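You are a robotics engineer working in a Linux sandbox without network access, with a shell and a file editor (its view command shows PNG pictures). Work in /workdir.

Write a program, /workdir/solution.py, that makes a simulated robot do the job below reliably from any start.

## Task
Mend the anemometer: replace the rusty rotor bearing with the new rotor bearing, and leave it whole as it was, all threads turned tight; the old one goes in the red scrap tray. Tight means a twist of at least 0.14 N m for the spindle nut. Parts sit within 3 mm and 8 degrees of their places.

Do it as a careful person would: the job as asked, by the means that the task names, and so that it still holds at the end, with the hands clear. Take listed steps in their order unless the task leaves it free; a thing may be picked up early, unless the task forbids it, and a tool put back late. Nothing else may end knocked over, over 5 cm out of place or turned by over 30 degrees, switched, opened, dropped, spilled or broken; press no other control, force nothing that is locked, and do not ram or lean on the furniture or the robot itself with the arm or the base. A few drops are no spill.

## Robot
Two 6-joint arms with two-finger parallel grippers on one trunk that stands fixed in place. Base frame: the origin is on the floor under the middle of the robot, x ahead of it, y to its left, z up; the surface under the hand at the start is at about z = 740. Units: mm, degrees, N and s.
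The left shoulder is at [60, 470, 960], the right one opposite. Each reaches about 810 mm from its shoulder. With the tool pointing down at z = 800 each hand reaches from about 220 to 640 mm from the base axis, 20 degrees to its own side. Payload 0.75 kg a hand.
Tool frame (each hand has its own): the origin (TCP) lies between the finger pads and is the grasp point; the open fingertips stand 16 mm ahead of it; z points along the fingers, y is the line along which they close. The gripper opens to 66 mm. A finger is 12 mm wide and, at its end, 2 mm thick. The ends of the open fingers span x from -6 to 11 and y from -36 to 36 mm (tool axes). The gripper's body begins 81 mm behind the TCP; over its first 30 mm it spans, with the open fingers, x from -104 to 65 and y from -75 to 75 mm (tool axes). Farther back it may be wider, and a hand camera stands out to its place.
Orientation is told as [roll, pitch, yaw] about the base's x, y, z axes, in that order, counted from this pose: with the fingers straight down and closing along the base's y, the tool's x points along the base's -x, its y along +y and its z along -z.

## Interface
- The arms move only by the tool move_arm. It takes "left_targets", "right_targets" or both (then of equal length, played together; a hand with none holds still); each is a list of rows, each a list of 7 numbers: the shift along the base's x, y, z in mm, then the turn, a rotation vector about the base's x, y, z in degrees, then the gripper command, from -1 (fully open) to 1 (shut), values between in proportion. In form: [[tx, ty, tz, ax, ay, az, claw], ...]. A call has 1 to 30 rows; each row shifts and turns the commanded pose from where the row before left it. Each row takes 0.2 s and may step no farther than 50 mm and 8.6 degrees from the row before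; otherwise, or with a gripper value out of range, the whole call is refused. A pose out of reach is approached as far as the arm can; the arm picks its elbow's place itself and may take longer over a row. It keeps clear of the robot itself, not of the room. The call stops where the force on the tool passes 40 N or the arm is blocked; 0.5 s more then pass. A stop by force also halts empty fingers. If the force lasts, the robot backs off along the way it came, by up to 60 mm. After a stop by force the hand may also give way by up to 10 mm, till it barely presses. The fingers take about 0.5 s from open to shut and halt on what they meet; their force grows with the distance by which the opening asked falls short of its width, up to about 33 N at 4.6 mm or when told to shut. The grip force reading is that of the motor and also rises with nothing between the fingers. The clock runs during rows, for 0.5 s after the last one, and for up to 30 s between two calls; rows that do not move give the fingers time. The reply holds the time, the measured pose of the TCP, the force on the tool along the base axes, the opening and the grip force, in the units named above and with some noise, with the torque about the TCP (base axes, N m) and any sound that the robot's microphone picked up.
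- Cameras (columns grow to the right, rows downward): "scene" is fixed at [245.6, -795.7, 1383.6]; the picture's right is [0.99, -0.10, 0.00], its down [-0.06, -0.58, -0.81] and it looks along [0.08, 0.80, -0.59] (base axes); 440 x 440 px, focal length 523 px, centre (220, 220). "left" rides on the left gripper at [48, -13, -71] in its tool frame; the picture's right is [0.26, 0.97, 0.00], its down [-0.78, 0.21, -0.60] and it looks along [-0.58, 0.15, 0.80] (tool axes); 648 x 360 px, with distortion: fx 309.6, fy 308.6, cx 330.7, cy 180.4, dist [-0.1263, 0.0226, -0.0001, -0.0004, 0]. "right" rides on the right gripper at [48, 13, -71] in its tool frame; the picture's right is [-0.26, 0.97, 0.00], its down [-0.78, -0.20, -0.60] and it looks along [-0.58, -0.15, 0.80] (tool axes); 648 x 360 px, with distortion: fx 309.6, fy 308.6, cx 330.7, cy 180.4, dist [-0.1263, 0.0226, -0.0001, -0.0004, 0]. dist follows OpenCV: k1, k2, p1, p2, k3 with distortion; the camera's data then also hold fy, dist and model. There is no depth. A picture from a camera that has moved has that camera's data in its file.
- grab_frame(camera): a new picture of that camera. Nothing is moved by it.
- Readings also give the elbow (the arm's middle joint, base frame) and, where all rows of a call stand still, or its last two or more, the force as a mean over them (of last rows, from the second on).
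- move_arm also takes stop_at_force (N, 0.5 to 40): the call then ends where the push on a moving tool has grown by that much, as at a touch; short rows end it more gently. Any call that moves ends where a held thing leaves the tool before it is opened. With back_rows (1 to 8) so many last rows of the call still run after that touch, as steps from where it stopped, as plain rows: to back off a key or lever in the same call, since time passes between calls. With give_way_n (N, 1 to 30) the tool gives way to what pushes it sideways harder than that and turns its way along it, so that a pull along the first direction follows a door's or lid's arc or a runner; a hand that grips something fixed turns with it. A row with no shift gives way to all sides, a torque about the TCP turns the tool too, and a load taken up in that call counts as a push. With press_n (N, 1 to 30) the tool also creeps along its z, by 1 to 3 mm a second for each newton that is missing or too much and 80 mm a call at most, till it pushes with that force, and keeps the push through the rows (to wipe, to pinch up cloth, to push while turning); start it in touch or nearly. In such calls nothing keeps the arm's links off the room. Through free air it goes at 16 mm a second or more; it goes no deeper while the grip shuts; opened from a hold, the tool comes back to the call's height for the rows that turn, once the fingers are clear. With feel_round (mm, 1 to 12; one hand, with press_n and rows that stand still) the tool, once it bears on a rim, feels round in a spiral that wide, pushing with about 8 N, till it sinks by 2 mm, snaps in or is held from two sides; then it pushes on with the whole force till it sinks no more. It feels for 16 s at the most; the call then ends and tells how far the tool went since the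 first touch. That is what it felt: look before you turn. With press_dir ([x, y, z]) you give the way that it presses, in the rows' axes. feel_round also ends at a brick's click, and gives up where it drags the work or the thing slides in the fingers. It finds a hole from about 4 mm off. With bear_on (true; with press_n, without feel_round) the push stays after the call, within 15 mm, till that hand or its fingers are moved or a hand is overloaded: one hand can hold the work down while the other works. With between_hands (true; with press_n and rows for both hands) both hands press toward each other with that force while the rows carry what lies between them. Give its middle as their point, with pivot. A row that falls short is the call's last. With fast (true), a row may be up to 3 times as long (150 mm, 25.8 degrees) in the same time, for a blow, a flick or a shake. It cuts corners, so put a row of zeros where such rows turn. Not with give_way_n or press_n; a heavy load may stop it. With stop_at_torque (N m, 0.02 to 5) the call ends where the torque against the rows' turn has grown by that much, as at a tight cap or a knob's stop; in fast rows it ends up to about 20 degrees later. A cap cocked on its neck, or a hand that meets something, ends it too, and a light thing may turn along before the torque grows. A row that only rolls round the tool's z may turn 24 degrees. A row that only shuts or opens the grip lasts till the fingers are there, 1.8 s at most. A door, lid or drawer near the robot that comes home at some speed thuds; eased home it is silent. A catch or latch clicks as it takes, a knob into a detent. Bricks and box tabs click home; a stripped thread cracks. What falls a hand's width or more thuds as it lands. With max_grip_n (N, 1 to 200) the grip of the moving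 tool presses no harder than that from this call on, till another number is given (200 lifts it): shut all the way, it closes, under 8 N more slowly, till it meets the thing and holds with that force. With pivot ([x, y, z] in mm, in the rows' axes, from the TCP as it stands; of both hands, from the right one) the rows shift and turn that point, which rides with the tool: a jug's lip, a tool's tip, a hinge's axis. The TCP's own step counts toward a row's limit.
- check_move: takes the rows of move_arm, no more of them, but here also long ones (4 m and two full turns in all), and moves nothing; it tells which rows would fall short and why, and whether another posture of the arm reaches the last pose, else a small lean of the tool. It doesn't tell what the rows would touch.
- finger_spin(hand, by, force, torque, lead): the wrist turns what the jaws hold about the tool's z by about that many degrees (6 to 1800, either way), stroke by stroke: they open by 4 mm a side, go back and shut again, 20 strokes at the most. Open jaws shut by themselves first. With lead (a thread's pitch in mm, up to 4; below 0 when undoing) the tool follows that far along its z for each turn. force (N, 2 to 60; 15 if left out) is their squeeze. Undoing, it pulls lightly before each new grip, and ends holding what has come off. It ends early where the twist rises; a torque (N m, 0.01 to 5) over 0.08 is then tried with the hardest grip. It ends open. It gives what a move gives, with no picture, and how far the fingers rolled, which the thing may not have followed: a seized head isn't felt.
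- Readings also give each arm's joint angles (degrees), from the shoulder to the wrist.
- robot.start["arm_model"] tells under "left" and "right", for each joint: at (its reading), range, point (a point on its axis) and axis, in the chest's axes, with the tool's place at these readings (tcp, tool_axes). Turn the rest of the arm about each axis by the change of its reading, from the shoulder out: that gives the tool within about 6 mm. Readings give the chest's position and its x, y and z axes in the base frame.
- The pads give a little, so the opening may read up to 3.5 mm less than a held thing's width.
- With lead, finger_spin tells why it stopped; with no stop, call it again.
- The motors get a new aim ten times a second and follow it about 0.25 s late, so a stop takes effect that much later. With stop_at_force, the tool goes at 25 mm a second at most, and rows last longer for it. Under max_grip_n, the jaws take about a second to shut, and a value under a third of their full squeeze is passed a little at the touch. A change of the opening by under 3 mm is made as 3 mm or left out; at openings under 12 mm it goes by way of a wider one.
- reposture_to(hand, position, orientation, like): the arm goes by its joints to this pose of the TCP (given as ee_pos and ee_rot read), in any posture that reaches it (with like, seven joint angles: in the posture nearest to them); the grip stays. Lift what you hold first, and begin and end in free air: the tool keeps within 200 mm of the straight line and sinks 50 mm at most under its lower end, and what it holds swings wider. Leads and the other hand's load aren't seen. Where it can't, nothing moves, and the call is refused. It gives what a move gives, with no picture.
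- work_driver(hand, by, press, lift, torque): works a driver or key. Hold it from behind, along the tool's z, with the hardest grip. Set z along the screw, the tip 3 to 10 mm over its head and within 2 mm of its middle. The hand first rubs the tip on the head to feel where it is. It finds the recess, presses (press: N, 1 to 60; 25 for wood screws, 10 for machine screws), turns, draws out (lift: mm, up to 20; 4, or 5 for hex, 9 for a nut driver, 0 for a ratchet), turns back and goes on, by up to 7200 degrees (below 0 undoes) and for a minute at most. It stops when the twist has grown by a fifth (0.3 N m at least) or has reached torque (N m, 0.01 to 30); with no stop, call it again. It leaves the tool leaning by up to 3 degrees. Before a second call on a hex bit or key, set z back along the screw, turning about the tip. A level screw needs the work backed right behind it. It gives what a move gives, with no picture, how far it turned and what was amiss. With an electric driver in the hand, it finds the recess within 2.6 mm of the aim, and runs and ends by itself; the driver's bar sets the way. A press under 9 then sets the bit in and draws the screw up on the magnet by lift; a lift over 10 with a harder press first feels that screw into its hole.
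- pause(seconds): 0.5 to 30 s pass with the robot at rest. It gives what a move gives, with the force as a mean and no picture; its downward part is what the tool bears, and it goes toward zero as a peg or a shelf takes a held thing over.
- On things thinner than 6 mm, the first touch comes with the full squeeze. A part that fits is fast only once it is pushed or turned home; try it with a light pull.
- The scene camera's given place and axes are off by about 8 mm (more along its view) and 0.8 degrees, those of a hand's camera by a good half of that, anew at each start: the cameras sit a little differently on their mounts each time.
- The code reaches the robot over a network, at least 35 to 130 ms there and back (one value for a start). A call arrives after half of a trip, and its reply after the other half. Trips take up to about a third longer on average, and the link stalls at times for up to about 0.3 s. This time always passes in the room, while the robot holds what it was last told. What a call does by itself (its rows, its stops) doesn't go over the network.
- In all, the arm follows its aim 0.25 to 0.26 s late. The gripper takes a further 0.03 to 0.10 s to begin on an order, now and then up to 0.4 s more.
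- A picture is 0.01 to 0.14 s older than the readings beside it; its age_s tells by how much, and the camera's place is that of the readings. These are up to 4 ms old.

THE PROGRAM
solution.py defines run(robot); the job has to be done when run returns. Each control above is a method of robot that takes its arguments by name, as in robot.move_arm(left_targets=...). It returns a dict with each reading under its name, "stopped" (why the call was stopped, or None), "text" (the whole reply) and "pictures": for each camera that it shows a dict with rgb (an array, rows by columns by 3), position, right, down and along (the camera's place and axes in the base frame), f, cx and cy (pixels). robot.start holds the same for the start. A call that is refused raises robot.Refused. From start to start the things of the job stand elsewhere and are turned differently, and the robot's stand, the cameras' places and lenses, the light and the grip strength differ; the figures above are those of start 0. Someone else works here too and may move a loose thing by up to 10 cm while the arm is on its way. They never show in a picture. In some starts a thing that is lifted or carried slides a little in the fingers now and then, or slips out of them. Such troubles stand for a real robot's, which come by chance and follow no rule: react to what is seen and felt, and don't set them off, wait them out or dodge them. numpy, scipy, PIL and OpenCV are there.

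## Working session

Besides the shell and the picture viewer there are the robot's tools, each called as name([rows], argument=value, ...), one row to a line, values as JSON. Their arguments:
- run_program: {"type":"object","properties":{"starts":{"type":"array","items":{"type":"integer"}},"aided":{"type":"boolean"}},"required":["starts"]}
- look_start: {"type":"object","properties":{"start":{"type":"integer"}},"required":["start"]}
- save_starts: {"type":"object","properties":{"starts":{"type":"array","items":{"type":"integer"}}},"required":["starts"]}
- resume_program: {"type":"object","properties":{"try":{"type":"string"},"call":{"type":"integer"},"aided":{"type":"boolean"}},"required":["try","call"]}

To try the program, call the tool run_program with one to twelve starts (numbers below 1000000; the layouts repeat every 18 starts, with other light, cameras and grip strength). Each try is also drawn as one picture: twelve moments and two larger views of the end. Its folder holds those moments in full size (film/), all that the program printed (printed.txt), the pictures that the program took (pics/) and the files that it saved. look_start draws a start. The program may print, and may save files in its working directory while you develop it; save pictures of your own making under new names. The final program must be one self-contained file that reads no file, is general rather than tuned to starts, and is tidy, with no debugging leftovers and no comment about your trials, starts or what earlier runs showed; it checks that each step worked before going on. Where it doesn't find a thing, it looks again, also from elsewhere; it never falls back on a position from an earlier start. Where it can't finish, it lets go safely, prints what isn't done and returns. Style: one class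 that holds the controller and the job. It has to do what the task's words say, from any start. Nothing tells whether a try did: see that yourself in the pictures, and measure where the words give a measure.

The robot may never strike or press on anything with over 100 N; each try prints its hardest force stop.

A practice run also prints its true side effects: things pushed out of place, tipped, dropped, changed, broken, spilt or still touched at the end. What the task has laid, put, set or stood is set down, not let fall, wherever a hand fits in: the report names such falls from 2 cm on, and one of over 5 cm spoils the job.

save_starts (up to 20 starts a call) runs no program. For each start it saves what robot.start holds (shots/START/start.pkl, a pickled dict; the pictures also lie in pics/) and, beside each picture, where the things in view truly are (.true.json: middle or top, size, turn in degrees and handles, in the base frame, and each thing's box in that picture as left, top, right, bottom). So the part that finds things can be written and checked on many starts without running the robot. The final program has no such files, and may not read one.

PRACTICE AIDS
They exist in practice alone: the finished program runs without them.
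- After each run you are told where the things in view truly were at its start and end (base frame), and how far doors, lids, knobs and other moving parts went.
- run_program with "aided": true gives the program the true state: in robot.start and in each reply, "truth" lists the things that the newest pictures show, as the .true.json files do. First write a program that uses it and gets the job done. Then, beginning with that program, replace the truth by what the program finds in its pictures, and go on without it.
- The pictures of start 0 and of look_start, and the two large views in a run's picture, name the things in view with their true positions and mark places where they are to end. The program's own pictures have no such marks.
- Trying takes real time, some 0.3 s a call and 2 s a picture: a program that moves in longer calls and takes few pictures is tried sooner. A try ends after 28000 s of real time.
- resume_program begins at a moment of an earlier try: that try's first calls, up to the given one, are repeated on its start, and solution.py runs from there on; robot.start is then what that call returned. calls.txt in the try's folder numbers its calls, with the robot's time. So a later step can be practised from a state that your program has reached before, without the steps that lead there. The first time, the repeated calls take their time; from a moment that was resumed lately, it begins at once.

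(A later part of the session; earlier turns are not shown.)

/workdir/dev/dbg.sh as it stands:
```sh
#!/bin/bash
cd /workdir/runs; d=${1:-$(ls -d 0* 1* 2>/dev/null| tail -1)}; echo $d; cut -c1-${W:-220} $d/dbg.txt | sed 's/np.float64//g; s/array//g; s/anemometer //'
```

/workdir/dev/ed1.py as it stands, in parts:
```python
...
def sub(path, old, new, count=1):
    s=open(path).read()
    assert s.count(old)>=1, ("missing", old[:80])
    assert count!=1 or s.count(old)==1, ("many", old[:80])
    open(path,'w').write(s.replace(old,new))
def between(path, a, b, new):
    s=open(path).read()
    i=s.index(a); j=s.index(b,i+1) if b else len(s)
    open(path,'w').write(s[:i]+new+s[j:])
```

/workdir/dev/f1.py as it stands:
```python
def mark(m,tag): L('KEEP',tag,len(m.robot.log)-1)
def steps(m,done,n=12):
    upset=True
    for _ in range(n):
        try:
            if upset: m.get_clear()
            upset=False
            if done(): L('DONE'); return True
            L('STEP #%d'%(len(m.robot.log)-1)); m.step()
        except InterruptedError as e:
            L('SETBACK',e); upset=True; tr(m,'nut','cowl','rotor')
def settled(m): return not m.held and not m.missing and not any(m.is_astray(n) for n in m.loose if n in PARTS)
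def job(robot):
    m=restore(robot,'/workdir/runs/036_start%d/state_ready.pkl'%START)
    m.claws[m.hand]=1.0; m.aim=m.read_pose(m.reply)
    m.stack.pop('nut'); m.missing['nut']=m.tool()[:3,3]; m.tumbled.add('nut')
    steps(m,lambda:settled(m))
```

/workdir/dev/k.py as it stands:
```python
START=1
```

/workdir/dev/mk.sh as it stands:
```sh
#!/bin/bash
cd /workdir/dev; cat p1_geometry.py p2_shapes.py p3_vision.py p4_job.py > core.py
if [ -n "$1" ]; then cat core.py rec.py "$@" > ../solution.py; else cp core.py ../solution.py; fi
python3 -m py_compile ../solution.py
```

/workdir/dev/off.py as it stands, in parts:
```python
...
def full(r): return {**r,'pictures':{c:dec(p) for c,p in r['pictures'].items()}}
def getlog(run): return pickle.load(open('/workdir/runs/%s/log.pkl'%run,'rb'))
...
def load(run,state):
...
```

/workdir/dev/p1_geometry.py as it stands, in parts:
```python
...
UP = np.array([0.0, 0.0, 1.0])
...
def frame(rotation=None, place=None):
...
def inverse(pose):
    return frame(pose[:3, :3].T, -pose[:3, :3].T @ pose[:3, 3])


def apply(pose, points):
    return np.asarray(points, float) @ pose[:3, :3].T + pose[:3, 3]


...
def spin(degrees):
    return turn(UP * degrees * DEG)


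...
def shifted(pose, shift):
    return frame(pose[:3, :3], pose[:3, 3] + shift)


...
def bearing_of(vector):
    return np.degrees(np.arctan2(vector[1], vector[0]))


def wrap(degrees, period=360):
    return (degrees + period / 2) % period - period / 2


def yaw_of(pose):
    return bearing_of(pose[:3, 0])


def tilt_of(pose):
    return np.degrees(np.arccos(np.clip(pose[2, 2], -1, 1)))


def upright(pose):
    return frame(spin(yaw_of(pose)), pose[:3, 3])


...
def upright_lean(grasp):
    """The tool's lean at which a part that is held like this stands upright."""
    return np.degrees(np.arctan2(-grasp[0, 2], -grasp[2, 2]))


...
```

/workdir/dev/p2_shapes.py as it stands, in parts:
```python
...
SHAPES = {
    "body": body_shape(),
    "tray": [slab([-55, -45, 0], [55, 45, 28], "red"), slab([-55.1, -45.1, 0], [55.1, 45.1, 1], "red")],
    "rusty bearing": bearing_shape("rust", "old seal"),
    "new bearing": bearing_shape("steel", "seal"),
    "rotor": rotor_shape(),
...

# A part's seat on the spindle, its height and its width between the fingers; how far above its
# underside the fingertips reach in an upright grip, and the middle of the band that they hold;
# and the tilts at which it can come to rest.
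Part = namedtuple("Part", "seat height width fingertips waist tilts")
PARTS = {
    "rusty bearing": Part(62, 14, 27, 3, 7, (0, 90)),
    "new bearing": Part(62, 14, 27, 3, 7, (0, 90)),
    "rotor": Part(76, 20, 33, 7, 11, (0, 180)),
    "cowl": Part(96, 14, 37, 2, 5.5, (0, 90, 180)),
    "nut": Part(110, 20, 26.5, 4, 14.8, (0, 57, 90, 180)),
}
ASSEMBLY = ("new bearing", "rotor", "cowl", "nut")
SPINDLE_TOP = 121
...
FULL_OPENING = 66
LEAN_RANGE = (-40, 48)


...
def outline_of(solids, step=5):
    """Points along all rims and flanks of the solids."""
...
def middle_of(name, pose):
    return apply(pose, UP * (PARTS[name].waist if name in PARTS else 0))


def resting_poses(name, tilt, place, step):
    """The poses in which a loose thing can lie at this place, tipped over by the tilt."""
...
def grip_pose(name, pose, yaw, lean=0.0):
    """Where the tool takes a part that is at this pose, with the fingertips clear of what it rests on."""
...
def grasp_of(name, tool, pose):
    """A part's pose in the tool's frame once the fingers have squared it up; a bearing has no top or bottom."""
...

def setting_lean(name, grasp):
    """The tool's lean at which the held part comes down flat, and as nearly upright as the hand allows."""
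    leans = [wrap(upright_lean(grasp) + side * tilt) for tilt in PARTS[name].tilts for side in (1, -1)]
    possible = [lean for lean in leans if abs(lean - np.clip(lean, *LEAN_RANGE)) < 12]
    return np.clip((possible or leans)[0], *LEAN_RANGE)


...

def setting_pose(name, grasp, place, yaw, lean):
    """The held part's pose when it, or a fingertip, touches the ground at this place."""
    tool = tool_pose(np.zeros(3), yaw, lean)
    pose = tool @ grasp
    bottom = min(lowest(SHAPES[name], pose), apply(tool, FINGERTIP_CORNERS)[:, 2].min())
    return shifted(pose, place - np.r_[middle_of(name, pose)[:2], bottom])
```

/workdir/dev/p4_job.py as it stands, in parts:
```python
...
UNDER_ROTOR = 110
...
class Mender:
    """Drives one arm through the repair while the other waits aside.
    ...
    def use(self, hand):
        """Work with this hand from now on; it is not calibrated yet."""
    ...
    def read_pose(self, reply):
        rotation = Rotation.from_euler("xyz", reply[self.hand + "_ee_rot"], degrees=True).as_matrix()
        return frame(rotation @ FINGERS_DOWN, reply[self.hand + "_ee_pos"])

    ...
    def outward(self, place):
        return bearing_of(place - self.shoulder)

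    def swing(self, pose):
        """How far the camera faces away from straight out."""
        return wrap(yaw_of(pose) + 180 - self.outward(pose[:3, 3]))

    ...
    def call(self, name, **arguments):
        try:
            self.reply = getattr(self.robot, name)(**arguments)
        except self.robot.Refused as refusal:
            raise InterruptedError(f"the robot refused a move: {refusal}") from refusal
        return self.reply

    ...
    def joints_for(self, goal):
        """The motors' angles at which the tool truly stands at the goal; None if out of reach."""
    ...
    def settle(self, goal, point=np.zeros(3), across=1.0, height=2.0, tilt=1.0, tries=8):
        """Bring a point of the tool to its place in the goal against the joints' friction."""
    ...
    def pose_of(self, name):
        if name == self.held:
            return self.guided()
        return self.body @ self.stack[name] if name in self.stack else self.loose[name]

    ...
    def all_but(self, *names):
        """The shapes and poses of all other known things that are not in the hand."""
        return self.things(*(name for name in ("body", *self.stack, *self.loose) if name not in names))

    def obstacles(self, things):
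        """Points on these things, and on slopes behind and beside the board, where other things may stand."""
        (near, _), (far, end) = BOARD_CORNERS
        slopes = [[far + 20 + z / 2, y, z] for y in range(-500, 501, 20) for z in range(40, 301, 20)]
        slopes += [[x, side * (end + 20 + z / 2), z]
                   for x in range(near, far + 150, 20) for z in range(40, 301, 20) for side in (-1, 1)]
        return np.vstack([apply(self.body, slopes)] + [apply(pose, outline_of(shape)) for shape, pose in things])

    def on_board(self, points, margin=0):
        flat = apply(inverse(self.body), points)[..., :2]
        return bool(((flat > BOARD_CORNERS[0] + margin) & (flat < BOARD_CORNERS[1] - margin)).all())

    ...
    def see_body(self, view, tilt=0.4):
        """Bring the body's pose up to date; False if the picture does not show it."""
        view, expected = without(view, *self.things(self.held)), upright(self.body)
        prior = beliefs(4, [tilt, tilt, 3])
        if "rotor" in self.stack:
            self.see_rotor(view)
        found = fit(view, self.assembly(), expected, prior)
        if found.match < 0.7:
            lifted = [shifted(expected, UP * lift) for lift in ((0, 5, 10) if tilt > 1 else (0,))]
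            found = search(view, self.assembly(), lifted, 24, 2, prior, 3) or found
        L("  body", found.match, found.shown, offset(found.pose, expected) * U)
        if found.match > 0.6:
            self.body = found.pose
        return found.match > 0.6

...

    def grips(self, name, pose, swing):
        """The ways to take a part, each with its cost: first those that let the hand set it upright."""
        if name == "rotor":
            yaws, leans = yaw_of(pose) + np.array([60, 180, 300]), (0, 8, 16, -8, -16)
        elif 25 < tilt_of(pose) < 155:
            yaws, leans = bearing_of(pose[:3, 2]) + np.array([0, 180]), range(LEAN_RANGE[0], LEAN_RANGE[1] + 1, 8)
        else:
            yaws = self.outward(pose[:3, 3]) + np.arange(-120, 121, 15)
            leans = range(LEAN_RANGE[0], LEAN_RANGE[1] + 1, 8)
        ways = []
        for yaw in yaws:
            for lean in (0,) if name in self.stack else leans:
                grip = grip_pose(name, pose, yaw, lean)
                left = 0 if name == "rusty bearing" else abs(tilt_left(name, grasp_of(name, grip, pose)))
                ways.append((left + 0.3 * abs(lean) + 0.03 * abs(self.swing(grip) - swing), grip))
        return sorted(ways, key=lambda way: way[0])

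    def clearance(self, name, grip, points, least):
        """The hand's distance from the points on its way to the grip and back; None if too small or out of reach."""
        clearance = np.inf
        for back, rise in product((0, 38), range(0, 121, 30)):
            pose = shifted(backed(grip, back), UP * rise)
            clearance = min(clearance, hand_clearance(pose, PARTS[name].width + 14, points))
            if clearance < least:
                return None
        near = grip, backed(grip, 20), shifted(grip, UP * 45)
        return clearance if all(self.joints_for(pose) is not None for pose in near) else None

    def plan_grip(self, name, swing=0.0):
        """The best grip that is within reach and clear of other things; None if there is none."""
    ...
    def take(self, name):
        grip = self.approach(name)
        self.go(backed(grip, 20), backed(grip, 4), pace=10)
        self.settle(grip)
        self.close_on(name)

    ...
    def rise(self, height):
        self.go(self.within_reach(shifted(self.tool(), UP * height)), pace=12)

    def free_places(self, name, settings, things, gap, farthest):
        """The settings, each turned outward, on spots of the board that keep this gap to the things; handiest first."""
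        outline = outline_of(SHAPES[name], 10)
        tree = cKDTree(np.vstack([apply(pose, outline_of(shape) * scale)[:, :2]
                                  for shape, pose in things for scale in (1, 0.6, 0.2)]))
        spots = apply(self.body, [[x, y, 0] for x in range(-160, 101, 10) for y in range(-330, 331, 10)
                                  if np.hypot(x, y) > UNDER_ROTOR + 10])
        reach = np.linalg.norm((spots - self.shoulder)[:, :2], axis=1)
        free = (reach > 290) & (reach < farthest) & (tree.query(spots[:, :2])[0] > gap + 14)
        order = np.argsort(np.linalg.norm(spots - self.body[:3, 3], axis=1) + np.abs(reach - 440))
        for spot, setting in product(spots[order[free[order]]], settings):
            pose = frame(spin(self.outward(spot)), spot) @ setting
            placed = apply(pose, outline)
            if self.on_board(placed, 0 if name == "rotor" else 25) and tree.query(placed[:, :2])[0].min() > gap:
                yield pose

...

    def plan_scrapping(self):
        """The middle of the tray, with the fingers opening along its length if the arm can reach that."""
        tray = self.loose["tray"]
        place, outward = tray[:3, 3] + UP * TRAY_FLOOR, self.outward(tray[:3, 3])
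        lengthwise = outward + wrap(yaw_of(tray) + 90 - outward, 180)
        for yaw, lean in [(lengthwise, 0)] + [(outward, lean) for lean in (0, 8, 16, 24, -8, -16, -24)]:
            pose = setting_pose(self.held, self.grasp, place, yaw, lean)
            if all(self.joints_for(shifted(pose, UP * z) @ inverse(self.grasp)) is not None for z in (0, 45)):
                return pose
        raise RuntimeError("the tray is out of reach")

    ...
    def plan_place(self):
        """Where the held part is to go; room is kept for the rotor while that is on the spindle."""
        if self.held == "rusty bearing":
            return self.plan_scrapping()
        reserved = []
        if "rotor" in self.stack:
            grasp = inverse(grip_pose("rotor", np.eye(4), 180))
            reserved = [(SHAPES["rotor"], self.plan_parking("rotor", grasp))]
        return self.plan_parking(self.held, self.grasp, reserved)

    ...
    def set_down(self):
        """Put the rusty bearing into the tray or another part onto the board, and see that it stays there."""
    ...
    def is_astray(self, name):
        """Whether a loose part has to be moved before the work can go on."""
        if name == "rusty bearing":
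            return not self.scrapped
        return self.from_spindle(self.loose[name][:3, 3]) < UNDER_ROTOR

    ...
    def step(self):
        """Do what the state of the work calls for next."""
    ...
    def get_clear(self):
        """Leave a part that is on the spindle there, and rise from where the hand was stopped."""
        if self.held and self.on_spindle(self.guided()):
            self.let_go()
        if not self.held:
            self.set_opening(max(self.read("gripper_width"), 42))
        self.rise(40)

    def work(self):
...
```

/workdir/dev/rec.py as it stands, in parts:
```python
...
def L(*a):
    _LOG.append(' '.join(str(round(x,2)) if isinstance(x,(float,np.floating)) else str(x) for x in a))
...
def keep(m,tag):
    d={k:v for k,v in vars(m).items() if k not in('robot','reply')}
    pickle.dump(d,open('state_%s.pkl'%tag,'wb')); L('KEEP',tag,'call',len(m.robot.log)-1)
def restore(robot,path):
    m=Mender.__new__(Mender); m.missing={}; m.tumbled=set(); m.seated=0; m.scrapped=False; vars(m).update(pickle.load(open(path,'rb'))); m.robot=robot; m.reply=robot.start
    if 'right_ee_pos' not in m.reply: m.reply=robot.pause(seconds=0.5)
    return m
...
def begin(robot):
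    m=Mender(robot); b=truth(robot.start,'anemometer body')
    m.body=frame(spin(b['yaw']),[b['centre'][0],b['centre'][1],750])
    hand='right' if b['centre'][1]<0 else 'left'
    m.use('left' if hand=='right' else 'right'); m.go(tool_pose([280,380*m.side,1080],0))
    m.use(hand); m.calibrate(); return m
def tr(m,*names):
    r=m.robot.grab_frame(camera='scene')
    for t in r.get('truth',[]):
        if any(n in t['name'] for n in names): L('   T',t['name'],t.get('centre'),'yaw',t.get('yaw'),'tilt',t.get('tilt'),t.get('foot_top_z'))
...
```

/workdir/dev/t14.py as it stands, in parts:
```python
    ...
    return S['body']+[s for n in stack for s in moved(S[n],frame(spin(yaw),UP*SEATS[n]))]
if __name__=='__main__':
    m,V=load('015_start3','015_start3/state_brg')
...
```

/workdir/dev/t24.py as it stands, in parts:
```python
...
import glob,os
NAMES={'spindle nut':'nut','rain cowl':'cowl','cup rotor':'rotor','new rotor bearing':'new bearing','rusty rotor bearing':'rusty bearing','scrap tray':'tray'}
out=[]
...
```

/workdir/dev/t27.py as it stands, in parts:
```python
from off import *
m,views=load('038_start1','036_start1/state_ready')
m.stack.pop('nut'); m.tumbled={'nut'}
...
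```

```bash
cd /workdir/dev; cat > t28.py <<'EOF'
from off import *
core.L=lambda *a:0
lay=pickle.load(open('lay.pkl','rb')); log=getlog('036_start0')
class R: start=full(log[0][2])
def make(s):
    T=lay[s]; m=Mender(R); b=T['anemometer body']['centre']; m.use('left' if b[1]>0 else 'right')
    m.body=frame(None,[b[0],b[1],750]); m.stack['rotor'][:3,:3]=spin(ROT)
    m.loose={'tray':frame(spin(T['scrap tray']['yaw']),[*T['scrap tray']['centre'][:2],750]),'new bearing':frame(None,[*T['new rotor bearing']['centre'][:2],750])}
    return m
ROT=yaw_of(load('038_start1','036_start1/state_ready')[0].stack['rotor'])
def cycle(m,name):
    g=m.plan_grip(name)
    if g is None: return 'NOGRIP'
    m.grasp=grasp_of(name,g,m.pose_of(name)); m.stack.pop(name,None); m.loose.pop(name,None); m.held=name; m.tool=lambda:g
    l1=upright_lean(inverse(g))
    try: p=m.plan_place()
    except RuntimeError: m.held=None; return 'NOROOM'
    m.held=None; t=min(PARTS[name].tilts,key=lambda t:abs(t-tilt_of(p)))
    a=bearing_of(p[:3,2]) if t%180 else yaw_of(p)
    m.loose[name]=p if name=='rotor' else frame(spin(a),np.r_[middle_of(name,p)[:2],750])@resting_poses(name,t,[0,0,0],20)[0]
    q=p[:3,3]-m.body[:3,3]
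    return '%d>%d@%d,%d:%d'%(round(l1),round(upright_lean(inverse(p@inverse(m.grasp)))),q[0],q[1],t)
if __name__=='__main__':
  rng=np.random.default_rng(int(sys.argv[1])); seen=set()
  for s in range(18):
    m=make(s); t0=time.time(); out=[cycle(m,n) for n in('nut','cowl','rotor')]; parked=dict(m.loose)
    print(s,m.body[:2,3],*[o.split('@')[-1] for o in out],'%.0fs'%(time.time()-t0),end=' || ')
    for name,tilt in (('nut',180),('cowl',180),('new bearing',90)):
        m.loose=dict(parked); m.stack={}
        for n in ASSEMBLY[:ASSEMBLY.index(name)]: m.loose.pop(n); m.stack[n]=frame(spin(ROT),UP*PARTS[n].seat)
        c=m.loose[name][:3,3]; ps=resting_poses(name,tilt,c,20); m.loose[name]=ps[rng.integers(len(ps))]; t0=time.time(); seq=[]
        for k in range(5):
            seq.append(cycle(m,name))
            if not seq[-1][-1].isdigit() or seq[-1].endswith(':0'): break
        print(name[:3],*[x.split(':')[-1] for x in seq],'%.0fs'%(time.time()-t0),end=' | ')
    print(flush=True)
EOF
timeout 570 python3 t28.py 1
```

```text
0 [350. -60.] 60,-140:0 -70,-190:0 -70,100:0 2s || nut NOROOM 20s | cow NOROOM 15s | new 90 0 2s | 
1 [400. -60.] -60,-290:0 50,-140:0 -110,-60:0 1s || nut 90 57 0 18s | cow 90 0 9s | new 0 4s | 
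2 [450. -60.] -110,-80:0 30,-280:0 -110,70:0 1s || nut 90 0 8s | cow 90 0 13s | new NOGRIP 0s | 
3 [450. -60.] -120,-40:0 80,-290:0 -70,-270:0 0s || nut 90 0 11s | cow 90 0 4s | new 0 1s | 
4 [450. -60.] -120,-50:0 30,-150:0 -90,-220:0 1s || nut 90 0 9s | cow 90 0 6s | new 0 2s | 
5 [400. -60.] -60,-180:0 -80,-250:0 -110,-80:0 1s || nut 90 57 0 18s | cow 90 90 0 15s | new 90 NOROOM 7s | 
6 [ 400. -110.] 90,-270:0 -70,-200:0 -100,80:0 0s || nut 90 0 16s | cow 90 0 9s | new 0 1s | 
7 [450. -60.] -120,-60:0 70,-310:0 50,-130:0 0s || nut 90 57 0 13s | cow 90 0 3s | new 0 1s | 
8 [450. -60.] -120,-60:0 -100,-210:0 70,-280:0 0s || nut 90 0 4s | cow 90 0 1s | new 0 4s | 
9 [450. -60.] -120,-50:0 50,-300:0 -100,-260:0 1s || nut 90 0 9s | cow 90 0 5s | new 90 0 3s | 
10 [450. -60.] 50,-150:0 -70,-230:0 -110,-70:0 0s || nut 90 0 9s | cow 90 0 4s | new 0 1s | 
11 [450. -60.] -120,-40:0 30,-150:0 -90,-220:0 1s || nut 90 0 10s | cow 90 0 3s | new 0 1s | 
12 [450. -60.] -120,-60:0 -140,80:0 30,-270:0 1s || nut 90 57 0 14s | cow 180 90 90 0 11s | new 90 0 1s | 
13 [450. -60.] -120,-50:0 40,-300:0 50,-140:0 0s || nut 90 57 0 16s | cow 90 0 5s | new 0 1s | 
14 [431. 276.] -80,-120:0 -120,-50:0 60,120:0 0s || nut 90 57 0 73s | cow 90 0 30s | new 0 1s | 
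15 [400. -60.] 50,-140:0 -120,-80:0 -100,70:0 1s || nut 90 57 0 18s | cow 90 0 8s | new 0 1s | 
```

```bash
cd /workdir/dev; cat > t29.py <<'EOF'
from t28 import *
def count(m,name,lean):
    things=m.all_but(name); pts=m.obstacles(things); base=resting_poses(name,180,[0,0,0],20)[0]; n=0; best=0
    for x in range(-150,101,25):
        for y in range(-325,326,25):
            p=apply(m.body,[x,y,0]); r=np.linalg.norm((p-m.shoulder)[:2])
            if not 290<r<640 or np.hypot(x,y)<85 or np.abs(apply(inverse(m.loose['tray']),p)[:2]).max()<85: continue
            for s in range(-160,161,20):
                c=m.clearance(name,grip_pose(name,shifted(base,p),m.outward(p)+s,lean),pts,5)
                if c: n+=1; best=max(best,c); break
    return '%d(%d)'%(n,best)
for s in map(int,sys.argv[1:]):
    m=make(s); out=[cycle(m,n) for n in('nut','cowl','rotor')]; parked=dict(m.loose); print(s,m.body[:2,3],end=' ')
    for k in (1,3):
        m.loose=dict(parked); m.stack={}
        for n in ASSEMBLY[:k]: m.loose.pop(n); m.stack[n]=frame(spin(ROT),UP*PARTS[n].seat)
        print('| built',k,*['%d:%s'%(l,count(m,'nut',l)) for l in (48,40,32,-32,-40)],end=' ')
    print(flush=True)
EOF
(timeout 560 python3 t29.py 0 1 2 > a.txt &  timeout 560 python3 t29.py 6 14 16 17 > b.txt; wait); cat a.txt b.txt
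```

```text
0 [350. -60.] | built 1 48:23(22) 40:42(23) 32:57(26) -32:53(24) -40:34(26) | built 3 48:3(24) 40:18(31) 32:49(32) -32:31(22) -40:10(23) 
1 [400. -60.] | built 1 48:19(31) 40:59(45) 32:84(63) -32:73(35) -40:35(40) | built 3 48:29(41) 40:43(32) 32:80(39) -32:65(30) -40:39(29) 
2 [450. -60.] | built 1 48:24(16) 40:54(23) 32:72(23) -32:65(24) -40:44(26) | built 3 48:42(40) 40:81(36) 32:100(47) -32:94(39) -40:66(36) 
6 [ 400. -110.] | built 1 48:13(13) 40:43(26) 32:81(35) -32:57(26) -40:29(19) | built 3 48:25(52) 40:63(74) 32:94(75) -32:77(74) -40:51(74) 
14 [431. 276.] | built 1 48:75(55) 40:122(69) 32:141(65) -32:137(56) -40:95(56) | built 3 48:109(57) 40:147(74) 32:166(65) -32:159(62) -40:135(60) 
16 [ 350. -110.] | built 1 48:18(25) 40:65(33) 32:74(40) -32:63(26) -40:39(25) | built 3 48:20(49) 40:53(70) 32:78(71) -32:67(70) -40:37(70) 
17 [400. -60.] | built 1 48:21(46) 40:52(62) 32:80(77) -32:72(46) -40:35(62) | built 3 48:19(17) 40:49(24) 32:74(36) -32:63(24) -40:32(24) 
```

```bash
cd /workdir/dev; cat > ed2.py <<'EOF'
from ed1 import *
P1,P2,P3,P4='p1_geometry.py','p2_shapes.py','p3_vision.py','p4_job.py'
between(P2,"# A part's seat on the spindle",'ASSEMBLY = ','''# A part's seat on the spindle, its height and its width between the fingers; how far above its
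# underside the fingertips reach in an upright grip, and the middle of the band that they hold;
# and the tilts at which it can rest, each with how far off it may be let go and still settle there.
Part = namedtuple("Part", "seat height width fingertips waist tilts")
PARTS = {
    "rusty bearing": Part(62, 14, 27, 3, 7, {0: 30, 90: 20}),
    "new bearing": Part(62, 14, 27, 3, 7, {0: 30, 90: 20}),
    "rotor": Part(76, 20, 33, 7, 11, {0: 12, 180: 12}),
    "cowl": Part(96, 14, 37, 2, 5.5, {0: 30, 90: 7, 180: 20}),
    "nut": Part(110, 20, 26.5, 4, 14.8, {0: 20, 57: 9, 90: 18, 180: 20}),
}
''')
sub(P2,'LEAN_RANGE = (-40, 48)\n','LEANS = range(-40, 49, 8)\n')
between(P2,'def setting_lean(','def setting_pose(','''def ways_down(name, grasp):
    """The leans of the tool at which a held part can be let go, the most nearly upright first.

    Each comes with the tilt at which the part then rests, signed as the lean that is still lacking,
    and with how far it has to settle.
    """
    ways, level = [], upright_lean(grasp)
    for (tilt, slack), side in product(PARTS[name].tilts.items(), (1, -1)):
        flat = wrap(level - side * tilt)
        for lean in [flat] + [lean for lean in LEANS if 20 < abs(lean) < abs(flat)]:
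            if LEANS[0] - 1 < lean < LEANS[-1] + 1 and abs(lean - flat) <= slack and (side == 1 or tilt % 180):
                ways.append(SimpleNamespace(lean=lean, tilt=side * tilt, fall=abs(lean - flat)))
    return sorted(ways, key=lambda way: (abs(way.tilt), way.fall)) or [SimpleNamespace(lean=0, tilt=90, fall=45)]


''')
between(P4,'    def grips(','    def clearance(','''    def grips(self, name, pose, swing):
        """The ways to take a part, each with its cost: first those that let the hand set it upright."""
        yaws, leans = self.outward(pose[:3, 3]) + np.arange(-135, 136, 15), LEANS
        if name == "rotor":
            yaws, leans = yaw_of(pose) + np.array([60, 180, 300]), (0, 8, 16, -8, -16)
        elif 25 < tilt_of(pose) < 155:
            yaws = bearing_of(pose[:3, 2]) + np.array([0, 180])
        grips = []
        for yaw, lean in product(yaws, (0,) if name in self.stack else leans):
            grip = grip_pose(name, pose, yaw, lean)
            cost = 0.3 * abs(lean) + 0.03 * abs(self.swing(grip) - swing)
            if name != "rusty bearing":
                ways = ways_down(name, grasp_of(name, grip, pose))
                cost += min(abs(way.tilt) + 0.5 * way.fall + max(0, abs(way.lean) - 32) / 3 for way in ways)
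            grips.append((cost, grip))
        return sorted(grips, key=lambda entry: entry[0])

''')
between(P4,'    def free_places(','    def plan_scrapping(','''    def free_places(self, name, settings, things, gap, farthest, step):
        """The settings, each turned outward, on spots of the board that keep this gap to the things; handiest first."""
        outline = outline_of(SHAPES[name], 10)
        tree = cKDTree(np.vstack([apply(pose, outline_of(shape) * scale)[:, :2]
                                  for shape, pose in things for scale in (1, 0.6, 0.2)]))
        spots = apply(self.body, [[x, y, 0] for x in range(-160, 101, step) for y in range(-320, 321, step)
                                  if np.hypot(x, y) > UNDER_ROTOR + 10])
        reach = np.linalg.norm((spots - self.shoulder)[:, :2], axis=1)
        free = (reach > 290) & (reach < farthest) & (tree.query(spots[:, :2])[0] > gap + 14)
        order = np.argsort(np.linalg.norm(spots - self.body[:3, 3], axis=1) + np.abs(reach - 440))
        for spot, setting in product(spots[order[free[order]]], settings):
            pose = frame(spin(self.outward(spot)), spot) @ setting
            placed = apply(pose, outline)
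            if self.on_board(placed, 0 if name == "rotor" else 25) and tree.query(placed[:, :2])[0].min() > gap:
                yield pose

    def find_room(self, name, grasp, lean, next_lean, reserved):
        """A pose on the board where the hand can put the part down at one lean and take it again at the next."""
        aslant = max(abs(lean), abs(next_lean)) > 20
        swings = sorted(range(-140, 141, 20) if aslant else range(-60, 61, 20), key=abs)
        settings = [setting_pose(name, grasp, np.zeros(3), swing, lean) for swing in swings]
        things = self.all_but(name)
        points = self.obstacles(things)
        for gap, farthest, least in ((20, 580, 7),) if aslant else ((40, 530, 15), (28, 560, 12), (15, 580, 7)):
            for pose in self.free_places(name, settings, things + reserved, gap, farthest, 20 if aslant else 10):
                tool = pose @ inverse(grasp)
                if all(self.clearance(name, grip, points, least) is not None
                       and self.joints_for(shifted(grip, [-15, 0, 0])) is not None
                       for grip in (tool, grip_pose(name, pose, yaw_of(tool) + 180, next_lean))):
                    return pose
        return None

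    def plan_parking(self, name, grasp, reserved):
        """Where and how to put a part down, so that it stands or can be stood up with the next grip."""
        for way in ways_down(name, grasp):
            for next_lean in -np.sign(way.tilt) * np.array([40, 32, 0]) if way.tilt else (0,):
                pose = self.find_room(name, grasp, way.lean, next_lean, reserved)
                if pose is not None:
                    return pose
        raise RuntimeError(f"there is no room to put the {name} down")

''')
sub(P4,'self.plan_parking("rotor", grasp))]','self.plan_parking("rotor", grasp, []))]')
sub(P4,'''        if "rotor" in self.stack:
            grasp = inverse''','''        if "rotor" in self.stack and self.seated < 2:
            grasp = inverse''')
sub(P4,'room is kept for the rotor while that is on the spindle','room is kept for the rotor while that has yet to come off')
sub('t28.py',"m.loose=dict(parked); m.stack={}","m.loose=dict(parked); m.stack={}; m.seated=ASSEMBLY.index(name)")
sub('t28.py',"t=min(PARTS[name].tilts,key=lambda t:abs(t-tilt_of(p)))","t=min(t for t,s in PARTS[name].tilts.items() if tilt_of(p)<t+s+1)")
sub('t28.py',"for s in range(18):","for s in range(int(sys.argv[1])%2,18,2):")
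EOF
python3 ed2.py; ./mk.sh f1.py k.py; export OMP_NUM_THREADS=1; (timeout 570 python3 t28.py 2 > a.txt 2>&1 & timeout 570 python3 t28.py 3 > b.txt 2>&1; wait); cat a.txt b.txt
```

```text
0 [350. -60.] 60,-140:0 -70,-190:0 -70,100:0 2s || nut 90 57 0 14s | cow 180 180 180 180 180 29s | new 0 0s | 
2 [450. -60.] -110,-80:0 30,-280:0 -110,70:0 1s || nut 90 0 5s | cow 90 0 2s | new 90 0 0s | 
4 [450. -60.] -120,-50:0 30,-150:0 -90,-220:0 1s || nut 90 0 1s | cow 180 90 0 1s | new 0 0s | 
6 [ 400. -110.] 90,-270:0 -70,-200:0 -100,80:0 0s || nut 90 0 3s | cow 90 0 3s | new 0 0s | 
8 [450. -60.] -120,-60:0 -100,-210:0 70,-280:0 0s || nut 90 0 2s | cow 90 0 1s | new 0 0s | 
10 [450. -60.] 50,-150:0 -70,-230:0 -110,-70:0 0s || nut 90 0 1s | cow 90 0 1s | new 0 0s | 
12 [450. -60.] -120,-60:0 -140,80:0 30,-270:0 0s || nut 90 0 2s | cow 180 90 90 0 5s | new 0 0s | 
14 [431. 276.] -80,-120:0 -120,-50:0 60,120:0 0s || nut 90 0 8s | cow 90 0 6s | new 0 0s | 
16 [ 350. -110.] 90,-260:0 -60,120:0 70,-120:0 3s || nut 90 0 7s | cow 180 90 0 7s | new 90 0 2s | 
1 [400. -60.] -60,-290:0 50,-140:0 -110,-60:0 1s || nut 90 0 3s | cow 90 0 3s | new 0 0s | 
3 [450. -60.] -120,-40:0 80,-290:0 -70,-270:0 1s || nut 90 0 2s | cow 90 0 1s | new 0 0s | 
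5 [400. -60.] -60,-180:0 -80,-250:0 -110,-80:0 1s || nut 90 0 3s | cow 90 0 6s | new 0 0s | 
7 [450. -60.] -120,-60:0 70,-310:0 50,-130:0 1s || nut 90 0 1s | cow 90 0 1s | new 0 0s | 
9 [450. -60.] -120,-50:0 50,-300:0 -100,-260:0 1s || nut 90 0 2s | cow 90 0 1s | new 0 0s | 
11 [450. -60.] -120,-40:0 30,-150:0 -90,-220:0 1s || nut 90 0 1s | cow 180 90 0 1s | new 0 0s | 
13 [450. -60.] -120,-50:0 40,-300:0 50,-140:0 1s || nut 90 0 2s | cow 90 0 1s | new 0 0s | 
15 [400. -60.] 50,-140:0 -120,-80:0 -100,70:0 1s || nut 90 0 3s | cow 90 0 2s | new 0 0s | 
17 [400. -60.] -120,-50:0 50,-140:0 50,-290:0 1s || nut 90 0 4s | cow 90 0 4s | new 0 0s | 
```

```bash
cd /workdir/dev; cat > f1.py <<'EOF'
def mark(m,tag): L('KEEP',tag,len(m.robot.log)-1)
def steps(m,name,n=12):
    upset=True
    for _ in range(n):
        try:
            if upset: m.get_clear()
            upset=False; L('STEP #%d'%(len(m.robot.log)-1))
            if settled(m):
                if name in m.stack or name=='rusty bearing' or tilt_of(m.loose[name])<20: L('DONE'); return True
                m.take(name); m.rise(40); m.set_down()
            else: m.step()
        except InterruptedError as e:
            L('SETBACK',e); upset=True; tr(m,name.split()[0])
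def settled(m): return not m.held and not m.missing and not any(m.is_astray(n) for n in m.loose if n in PARTS)
EOF
cat > f2.py <<'EOF'
def job(robot):
    m=restore(robot,'/workdir/runs/036_start%d/state_ready.pkl'%START)
    m.claws[m.hand]=1.0; m.aim=m.read_pose(m.reply)
    m.stack.pop('nut'); m.missing['nut']=m.tool()[:3,3]; m.tumbled.add('nut')
    steps(m,'nut')
EOF
./mk.sh f1.py f2.py k.py
```

```text
(no output)
```

resume_program(try="036_start1", call=103, aided=true)

```text
start 1: the program ran to its end; ended at 729 s after 375 calls; force stops 0; side effects: none; picture: runs/039_start1/film.png
truly, at the start (base frame, mm): new rotor bearing middle [289.0, -200.0, 757.0], turned -101.0 degrees; cup rotor middle [397.0, -79.0, 836.0], turned -90.0 degrees; rain cowl middle [400.0, -60.0, 853.0], turned -90.0 degrees; spindle nut middle [400.0, -60.0, 870.0], turned -90.0 degrees; rusty rotor bearing middle [400.0, -60.0, 819.0], turned -90.0 degrees; red scrap tray inside top [440.0, -320.0, 754.0], turned -90.0 degrees; anemometer body middle [400.0, -60.0, 811.0], turned -90.0 degrees; anemometer kit board middle [370.0, -60.0, 749.0], turned -90.0 degrees; scrap tray middle [440.0, -320.0, 764.0], turned -90.0 degrees; anemometer leaflet middle [666.0, -52.0, 873.0], turned -85.0 degrees
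truly, at the end (base frame, mm): new rotor bearing middle [289.0, -200.0, 757.0], turned -101.0 degrees; cup rotor middle [397.0, -79.0, 836.0], turned -90.0 degrees; rain cowl middle [401.0, -60.0, 853.0], turned -90.0 degrees; spindle nut middle [259.0, -142.0, 760.0], turned 140.0 degrees; anemometer kit board middle [370.0, -60.0, 749.0], turned -90.0 degrees; anemometer body middle [400.0, -60.0, 811.0], turned -90.0 degrees; scrap tray middle [440.0, -320.0, 764.0], turned -90.0 degrees; anemometer leaflet middle [666.0, -52.0, 873.0], turned -85.0 degrees; orange t-shirt middle [583.0, 463.0, 784.0], its own corners (two of the hem, then the upper outer ends) [[574.0, 557.0, 744.0], [602.0, 453.0, 742.0], [454.0, 544.0, 752.0], [642.0, 532.0, 741.0]], the middle of its top edge [550.0, 353.0, 744.0], 12% lying open
```

```bash
cd /workdir/dev; W=170 ./dbg.sh | grep -v "^    settle" | head -90
```

```text
039_start1
STEP #2
  loose nut 280 board | 0.69 0.87 [-102.73  -18.5    11.26] tilt 0 | 0.89 0.91 [-102.25  -20.42    4.  ] tilt 179
  loose nut 40 plate
  loose nut 40 red
  loose nut 14 board | 0.69 0.87 [-102.73  -18.5    11.24] tilt 0 | 0.89 0.91 [-102.25  -20.42    4.01] tilt 179 | 0.61 0.87 [-102.9   -17.04   14.18] tilt 54
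  grip nut cost 126.14 (-119, 'lean', -24)
  grip nut cost 126.14 (-119, 'lean', -24)
  loose nut 14 board | 0.73 1.00 [-102.74  -19.06    5.71] tilt 0 | 0.86 1.00 [-102.84  -19.12    4.54] tilt 179
  grip nut cost 121.53 (-119, 'lean', -24)
  held nut 0.8 0.74 [-0.7  -0.11 -0.17 -0.15  1.13 -0.  ] [ 6.57  0.11 -0.4 ]
    nudge -5.0 h 37.84 miss [-0.22  0.26 -0.15  0.15] F [1.1 0.4 1.7]
    nudge -5.0 h 32.37 miss [-0.14  0.53 -0.1   0.05] F [ 0.7 -0.2  1.5]
    nudge -3.58 h 27.59 miss [ 0.07  0.61 -0.08  0.08] F [-0.3  0.6  1.4]
    nudge -2.5 h 23.93 miss [ 0.29  0.77 -0.05  0.09] F [0.4 0.4 2.1]
    nudge -2.5 h 22.0 miss [ 0.05  1.09 -0.03  0.1 ] F [0.2 0.9 2.2]
  lowered -0.56 4.4
    nudge 2.0 h 19.87 miss [0. 0. 0. 0.] F [-3.  -3.3  6.7]
  loose nut 14 board | 0.72 1.00 [-140.5   -81.59    5.45] tilt 0 | 0.90 1.00 [-140.66  -81.62    4.45] tilt 179
   T spindle nut [260.0, -142.0, 760.0] yaw 119.0 tilt 180 [750.0, 770.0]
STEP #34
  grip nut cost 111.5 (-104, 'lean', -40)
  loose nut 14 board | 0.66 1.00 [-140.46  -81.74    5.38] tilt 0 | 0.85 1.00 [-140.67  -81.64    4.29] tilt 179
  grip nut cost 108.81 (-104, 'lean', -40)
  held nut 0.68 0.76 [-5.43  0.03  0.15 -0.19 -1.01 -0.  ] [10.13 -0.03  1.66]
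    nudge -5.0 h 37.62 miss [ 2.65  0.7   0.32 -0.55] F [-2.6 -2.4  1.2]
    nudge -5.0 h 32.5 miss [ 3.4   1.25  0.45 -0.64] F [-1.8 -1.8  2.2]
    nudge -3.54 h 27.5 miss [ 1.09  1.18  0.21 -0.22] F [-2.  -2.7  1.9]
    nudge -2.5 h 23.91 miss [ 1.44  1.68  0.47 -0.3 ] F [-3.6 -3.7  1.3]
    nudge -2.5 h 21.05 miss [ 1.6   1.84  0.44 -0.23] F [-2.8 -2.2  2.8]
  lowered -0.48 3.6
    nudge 2.0 h 19.95 miss [0. 0. 0. 0.] F [-4.1 -2.7  5.9]
  loose nut 14 board | 0.64 1.00 [-141.07  -82.33    4.87] tilt 0 | 0.86 1.00 [-141.23  -82.27    4.02] tilt 179
   T spindle nut [259.0, -143.0, 760.0] yaw 126.0 tilt 180 [750.0, 770.0]
STEP #65
  grip nut cost 111.88 (-104, 'lean', -40)
  loose nut 14 board | 0.67 1.00 [-141.05  -82.33    5.  ] tilt 0 | 0.87 1.00 [-141.22  -82.24    4.1 ] tilt 179
  grip nut cost 108.77 (-104, 'lean', -40)
  held nut 0.7 0.72 [ 0.54 -0.06 -0.94 -0.28 -0.46 -0.  ] [9.86 0.06 0.3 ]
    nudge -5.0 h 37.4 miss [ 2.23  1.02  0.17 -0.35] F [-0.7  0.1  1.7]
    nudge -5.0 h 32.59 miss [ 1.92  1.97  0.26 -0.38] F [ 0.  -1.9  1.5]
    nudge -3.02 h 26.46 miss [ 2.51  2.5   0.48 -0.52] F [-2.9 -2.4  2.5]
    nudge -2.5 h 23.8 miss [ 1.45  2.03  0.57 -0.33] F [-3.2 -1.6  2.1]
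    nudge -2.5 h 20.83 miss [ 2.11  2.55  0.7  -0.43] F [-2.8 -2.8  1.9]
  lowered -0.28 5.5
    nudge 2.0 h 20.15 miss [0. 0. 0. 0.] F [-2.3 -3.8  7.8]
    nudge 2.0 h 20.15 miss [ 0.  -0.1 -0.  -0. ] F [-2.7 -4.2  4.9]
  loose nut 14 board | 0.63 1.00 [-139.98  -81.3     5.01] tilt 0 | 0.85 1.00 [-140.16  -81.2     4.1 ] tilt 179
   T spindle nut [260.0, -142.0, 760.0] yaw 135.0 tilt 180 [750.0, 770.0]
STEP #93
  grip nut cost 111.94 (-104, 'lean', -40)
  loose nut 14 board | 0.67 1.00 [-139.96  -81.61    5.2 ] tilt 0 | 0.87 1.00 [-140.13  -81.52    4.28] tilt 179
  grip nut cost 108.77 (-104, 'lean', -40)
  held nut 0.8 0.72 [-0.1  -0.14 -0.16 -0.39 -0.55 -0.  ] [9.93 0.14 0.75]
    nudge -5.0 h 37.95 miss [ 1.81  0.58  0.11 -0.3 ] F [ 0.2 -0.7  1.6]
    nudge -5.0 h 32.44 miss [ 2.11  0.94  0.21 -0.33] F [-0.3  0.2  1.6]
    nudge -3.77 h 27.96 miss [ 2.42  1.19  0.24 -0.43] F [-1.6 -0.7  1.9]
    nudge -2.5 h 23.46 miss [ 1.14  1.19  0.23 -0.11] F [ 0.  -0.6  0.7]
    nudge -2.5 h 21.51 miss [ 1.51  1.32  0.24 -0.1 ] F [-0.6 -0.6  1.8]
  lowered -0.45 5.8
    nudge 2.0 h 19.98 miss [0. 0. 0. 0.] F [-2.8 -4.2  8.1]
    nudge 2.0 h 19.98 miss [0. 0. 0. 0.] F [-2.  -1.5  5. ]
  loose nut 14 board | 0.62 1.00 [-141.35  -82.14    4.68] tilt 0 | 0.84 1.00 [-141.5   -82.07    3.84] tilt 179
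   T spindle nut [259.0, -142.0, 760.0] yaw 138.0 tilt 180 [750.0, 770.0]
STEP #125
  grip nut cost 111.8 (-104, 'lean', -40)
  loose nut 14 board | 0.66 1.00 [-141.13  -81.72    4.95] tilt 0 | 0.86 1.00 [-141.31  -81.65    4.02] tilt 179
  grip nut cost 108.7 (-104, 'lean', -40)
  held nut 0.81 0.68 [-0.26 -0.12 -1.68 -0.28 -0.18 -0.  ] [ 8.62  0.12 -1.72]
    nudge -5.0 h 37.68 miss [ 1.85  0.2   0.13 -0.04] F [-0.9  0.8  1.8]
    nudge -5.0 h 32.28 miss [ 1.77  0.58  0.09 -0.08] F [0.1 0.  2.2]
    nudge -3.58 h 27.58 miss [ 2.06  1.14  0.14 -0.07] F [ 0.1 -0.1  1.1]
    nudge -2.5 h 24.92 miss [ 1.52  2.07  0.21 -0.1 ] F [-0.5  0.1  1.6]
    nudge -2.5 h 21.88 miss [ 1.62  1.66 -0.02 -0.12] F [ 0.1 -0.4  1.5]
  lowered 0.44 5.7
    nudge 2.0 h 20.86 miss [0. 0. 0. 0.] F [-2.1 -3.5  8. ]
    nudge 2.0 h 20.77 miss [-0.02  0.   -0.06 -0.07] F [-0.6 -1.2  4.8]
  loose nut 14 board | 0.60 1.00 [-141.23  -82.26    5.07] tilt 0 | 0.83 1.00 [-141.38  -82.17    4.23] tilt 179
   T spindle nut [259.0, -143.0, 760.0] yaw 138.0 tilt 180 [750.0, 770.0]
STEP #157
  grip nut cost 111.91 (-104, 'lean', -40)
  loose nut 14 board | 0.64 1.00 [-141.17  -82.4     5.29] tilt 0 | 0.84 1.00 [-141.39  -82.3     4.28] tilt 179
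  grip nut cost 108.7 (-104, 'lean', -40)
  held nut 0.83 0.69 [-0.03 -0.12 -0.73 -0.07  1.23 -0.  ] [ 8.25  0.12 -1.31]
    nudge -5.0 h 36.08 miss [ 2.16  0.94  0.18 -0.19] F [-2.4 -1.8  1.6]
    nudge -5.0 h 31.6 miss [ 1.69  1.03  0.1  -0.06] F [-1.8 -1.2  1.6]
    nudge -2.62 h 25.67 miss [ 2.2   1.95  0.36 -0.25] F [-1.5 -2.7  1.8]
    nudge -2.5 h 22.5 miss [ 2.54  2.29  0.39 -0.24] F [-2.7 -2.5  3.1]
    nudge -2.5 h 20.58 miss [ 2.15  1.82  0.28 -0.24] F [-3.9 -3.3  4.1]
  lowered -0.22 4.4
```

```bash
cd /workdir/dev; cat > f2.py <<'EOF'
def mark(m,tag): m.call('pause',seconds=0.5); keep(m,tag)
def job(robot):
    s=1 if abs(robot.start['time_s']-173.8)<0.5 else 5
    m=restore(robot,'/workdir/runs/036_start%d/state_ready.pkl'%s)
    m.claws[m.hand]=1.0; m.aim=m.read_pose(m.reply)
    m.stack.pop('nut'); m.missing['nut']=m.tool()[:3,3]; m.tumbled.add('nut')
    m.get_clear(); m.work()
EOF
./mk.sh f2.py; sed -n 105,107p ../runs/036_start5/calls.txt
cat > br.sh <<'EOF'
#!/bin/bash
# brief log
cd /workdir/runs; d=${1:-$(ls -d 0* 1* 2>/dev/null| tail -1)}; echo $d; grep -v "^    settle\|^    nudge\|^cal\|^  body\|^  lift\|^    twist\|^  stroke\|torque grew\|^  nut lifts\|^  held\|^  lowered\|^friction\|^res \|^found\|^  on spindle\|T body\|T anemometer\|40 plate$\|40 red$" $d/dbg.txt | cut -c1-${W:-170} | sed 's/np.float64//g; s/array//g; s/anemometer //'
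EOF
chmod +x br.sh
```

```text
105 173.1 s move_arm
106 177.8 s move_arm
107 177.9 s grab_frame
```

resume_program(try="036_start1", call=103, aided=true)

```text
start 1: the program ran to its end; ended at 1333 s after 891 calls; force stops 0; side effects: none; picture: runs/040_start1/film.png
truly, at the start (base frame, mm): new rotor bearing middle [289.0, -200.0, 757.0], turned -101.0 degrees; cup rotor middle [397.0, -79.0, 836.0], turned -90.0 degrees; rain cowl middle [400.0, -60.0, 853.0], turned -90.0 degrees; spindle nut middle [400.0, -60.0, 870.0], turned -90.0 degrees; rusty rotor bearing middle [400.0, -60.0, 819.0], turned -90.0 degrees; red scrap tray inside top [440.0, -320.0, 754.0], turned -90.0 degrees; anemometer body middle [400.0, -60.0, 811.0], turned -90.0 degrees; anemometer kit board middle [370.0, -60.0, 749.0], turned -90.0 degrees; scrap tray middle [440.0, -320.0, 764.0], turned -90.0 degrees; anemometer leaflet middle [666.0, -52.0, 873.0], turned -85.0 degrees
truly, at the end (base frame, mm): new rotor bearing middle [400.0, -59.0, 819.0], turned -101.0 degrees; cup rotor middle [418.0, -66.0, 836.0], turned -10.0 degrees; rain cowl middle [400.0, -59.0, 853.0], turned -78.0 degrees; spindle nut middle [320.0, 233.0, 763.0], turned -13.0 degrees; rusty rotor bearing middle [439.0, -322.0, 761.0], turned -149.0 degrees; red scrap tray inside top [440.0, -320.0, 754.0], turned -90.0 degrees; anemometer body middle [400.0, -60.0, 811.0], turned -91.0 degrees; anemometer kit board middle [370.0, -60.0, 749.0], turned -90.0 degrees; anemometer leaflet middle [666.0, -52.0, 873.0], turned -85.0 degrees; scrap tray middle [440.0, -320.0, 764.0], turned -90.0 degrees; orange t-shirt middle [583.0, 463.0, 784.0], its own corners (two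 of the hem, then the upper outer ends) [[574.0, 557.0, 744.0], [602.0, 453.0, 742.0], [454.0, 544.0, 752.0], [642.0, 532.0, 741.0]], the middle of its top edge [550.0, 353.0, 744.0], 12% lying open
step
    return self.install(ASSEMBLY[self.seated])
           ~~~~~~~~~~~~^^^^^^^^^^^^^^^^^^^^^^^
  File "solution.py", line 1689, in install
    self.screw_down()
    ~~~~~~~~~~~~~~~^^
  File "solution.py", line 1661, in screw_down
    self.grip_nut(60 if snug else STROKE / 2 - 5)
    ~~~~~~~~~~~~~^^^^^^^^^^^^^^^^^^^^^^^^^^^^^^^^
  File "solution.py", line 1533, in grip_nut
    self.close_on("nut")
    ~~~~~~~~~~~~~^^^^^^^
  File "solution.py", line 1313, in close_on
    raise InterruptedError(f"the fingers did not close on the {name}")
InterruptedError: the fingers did not close on the nut
```

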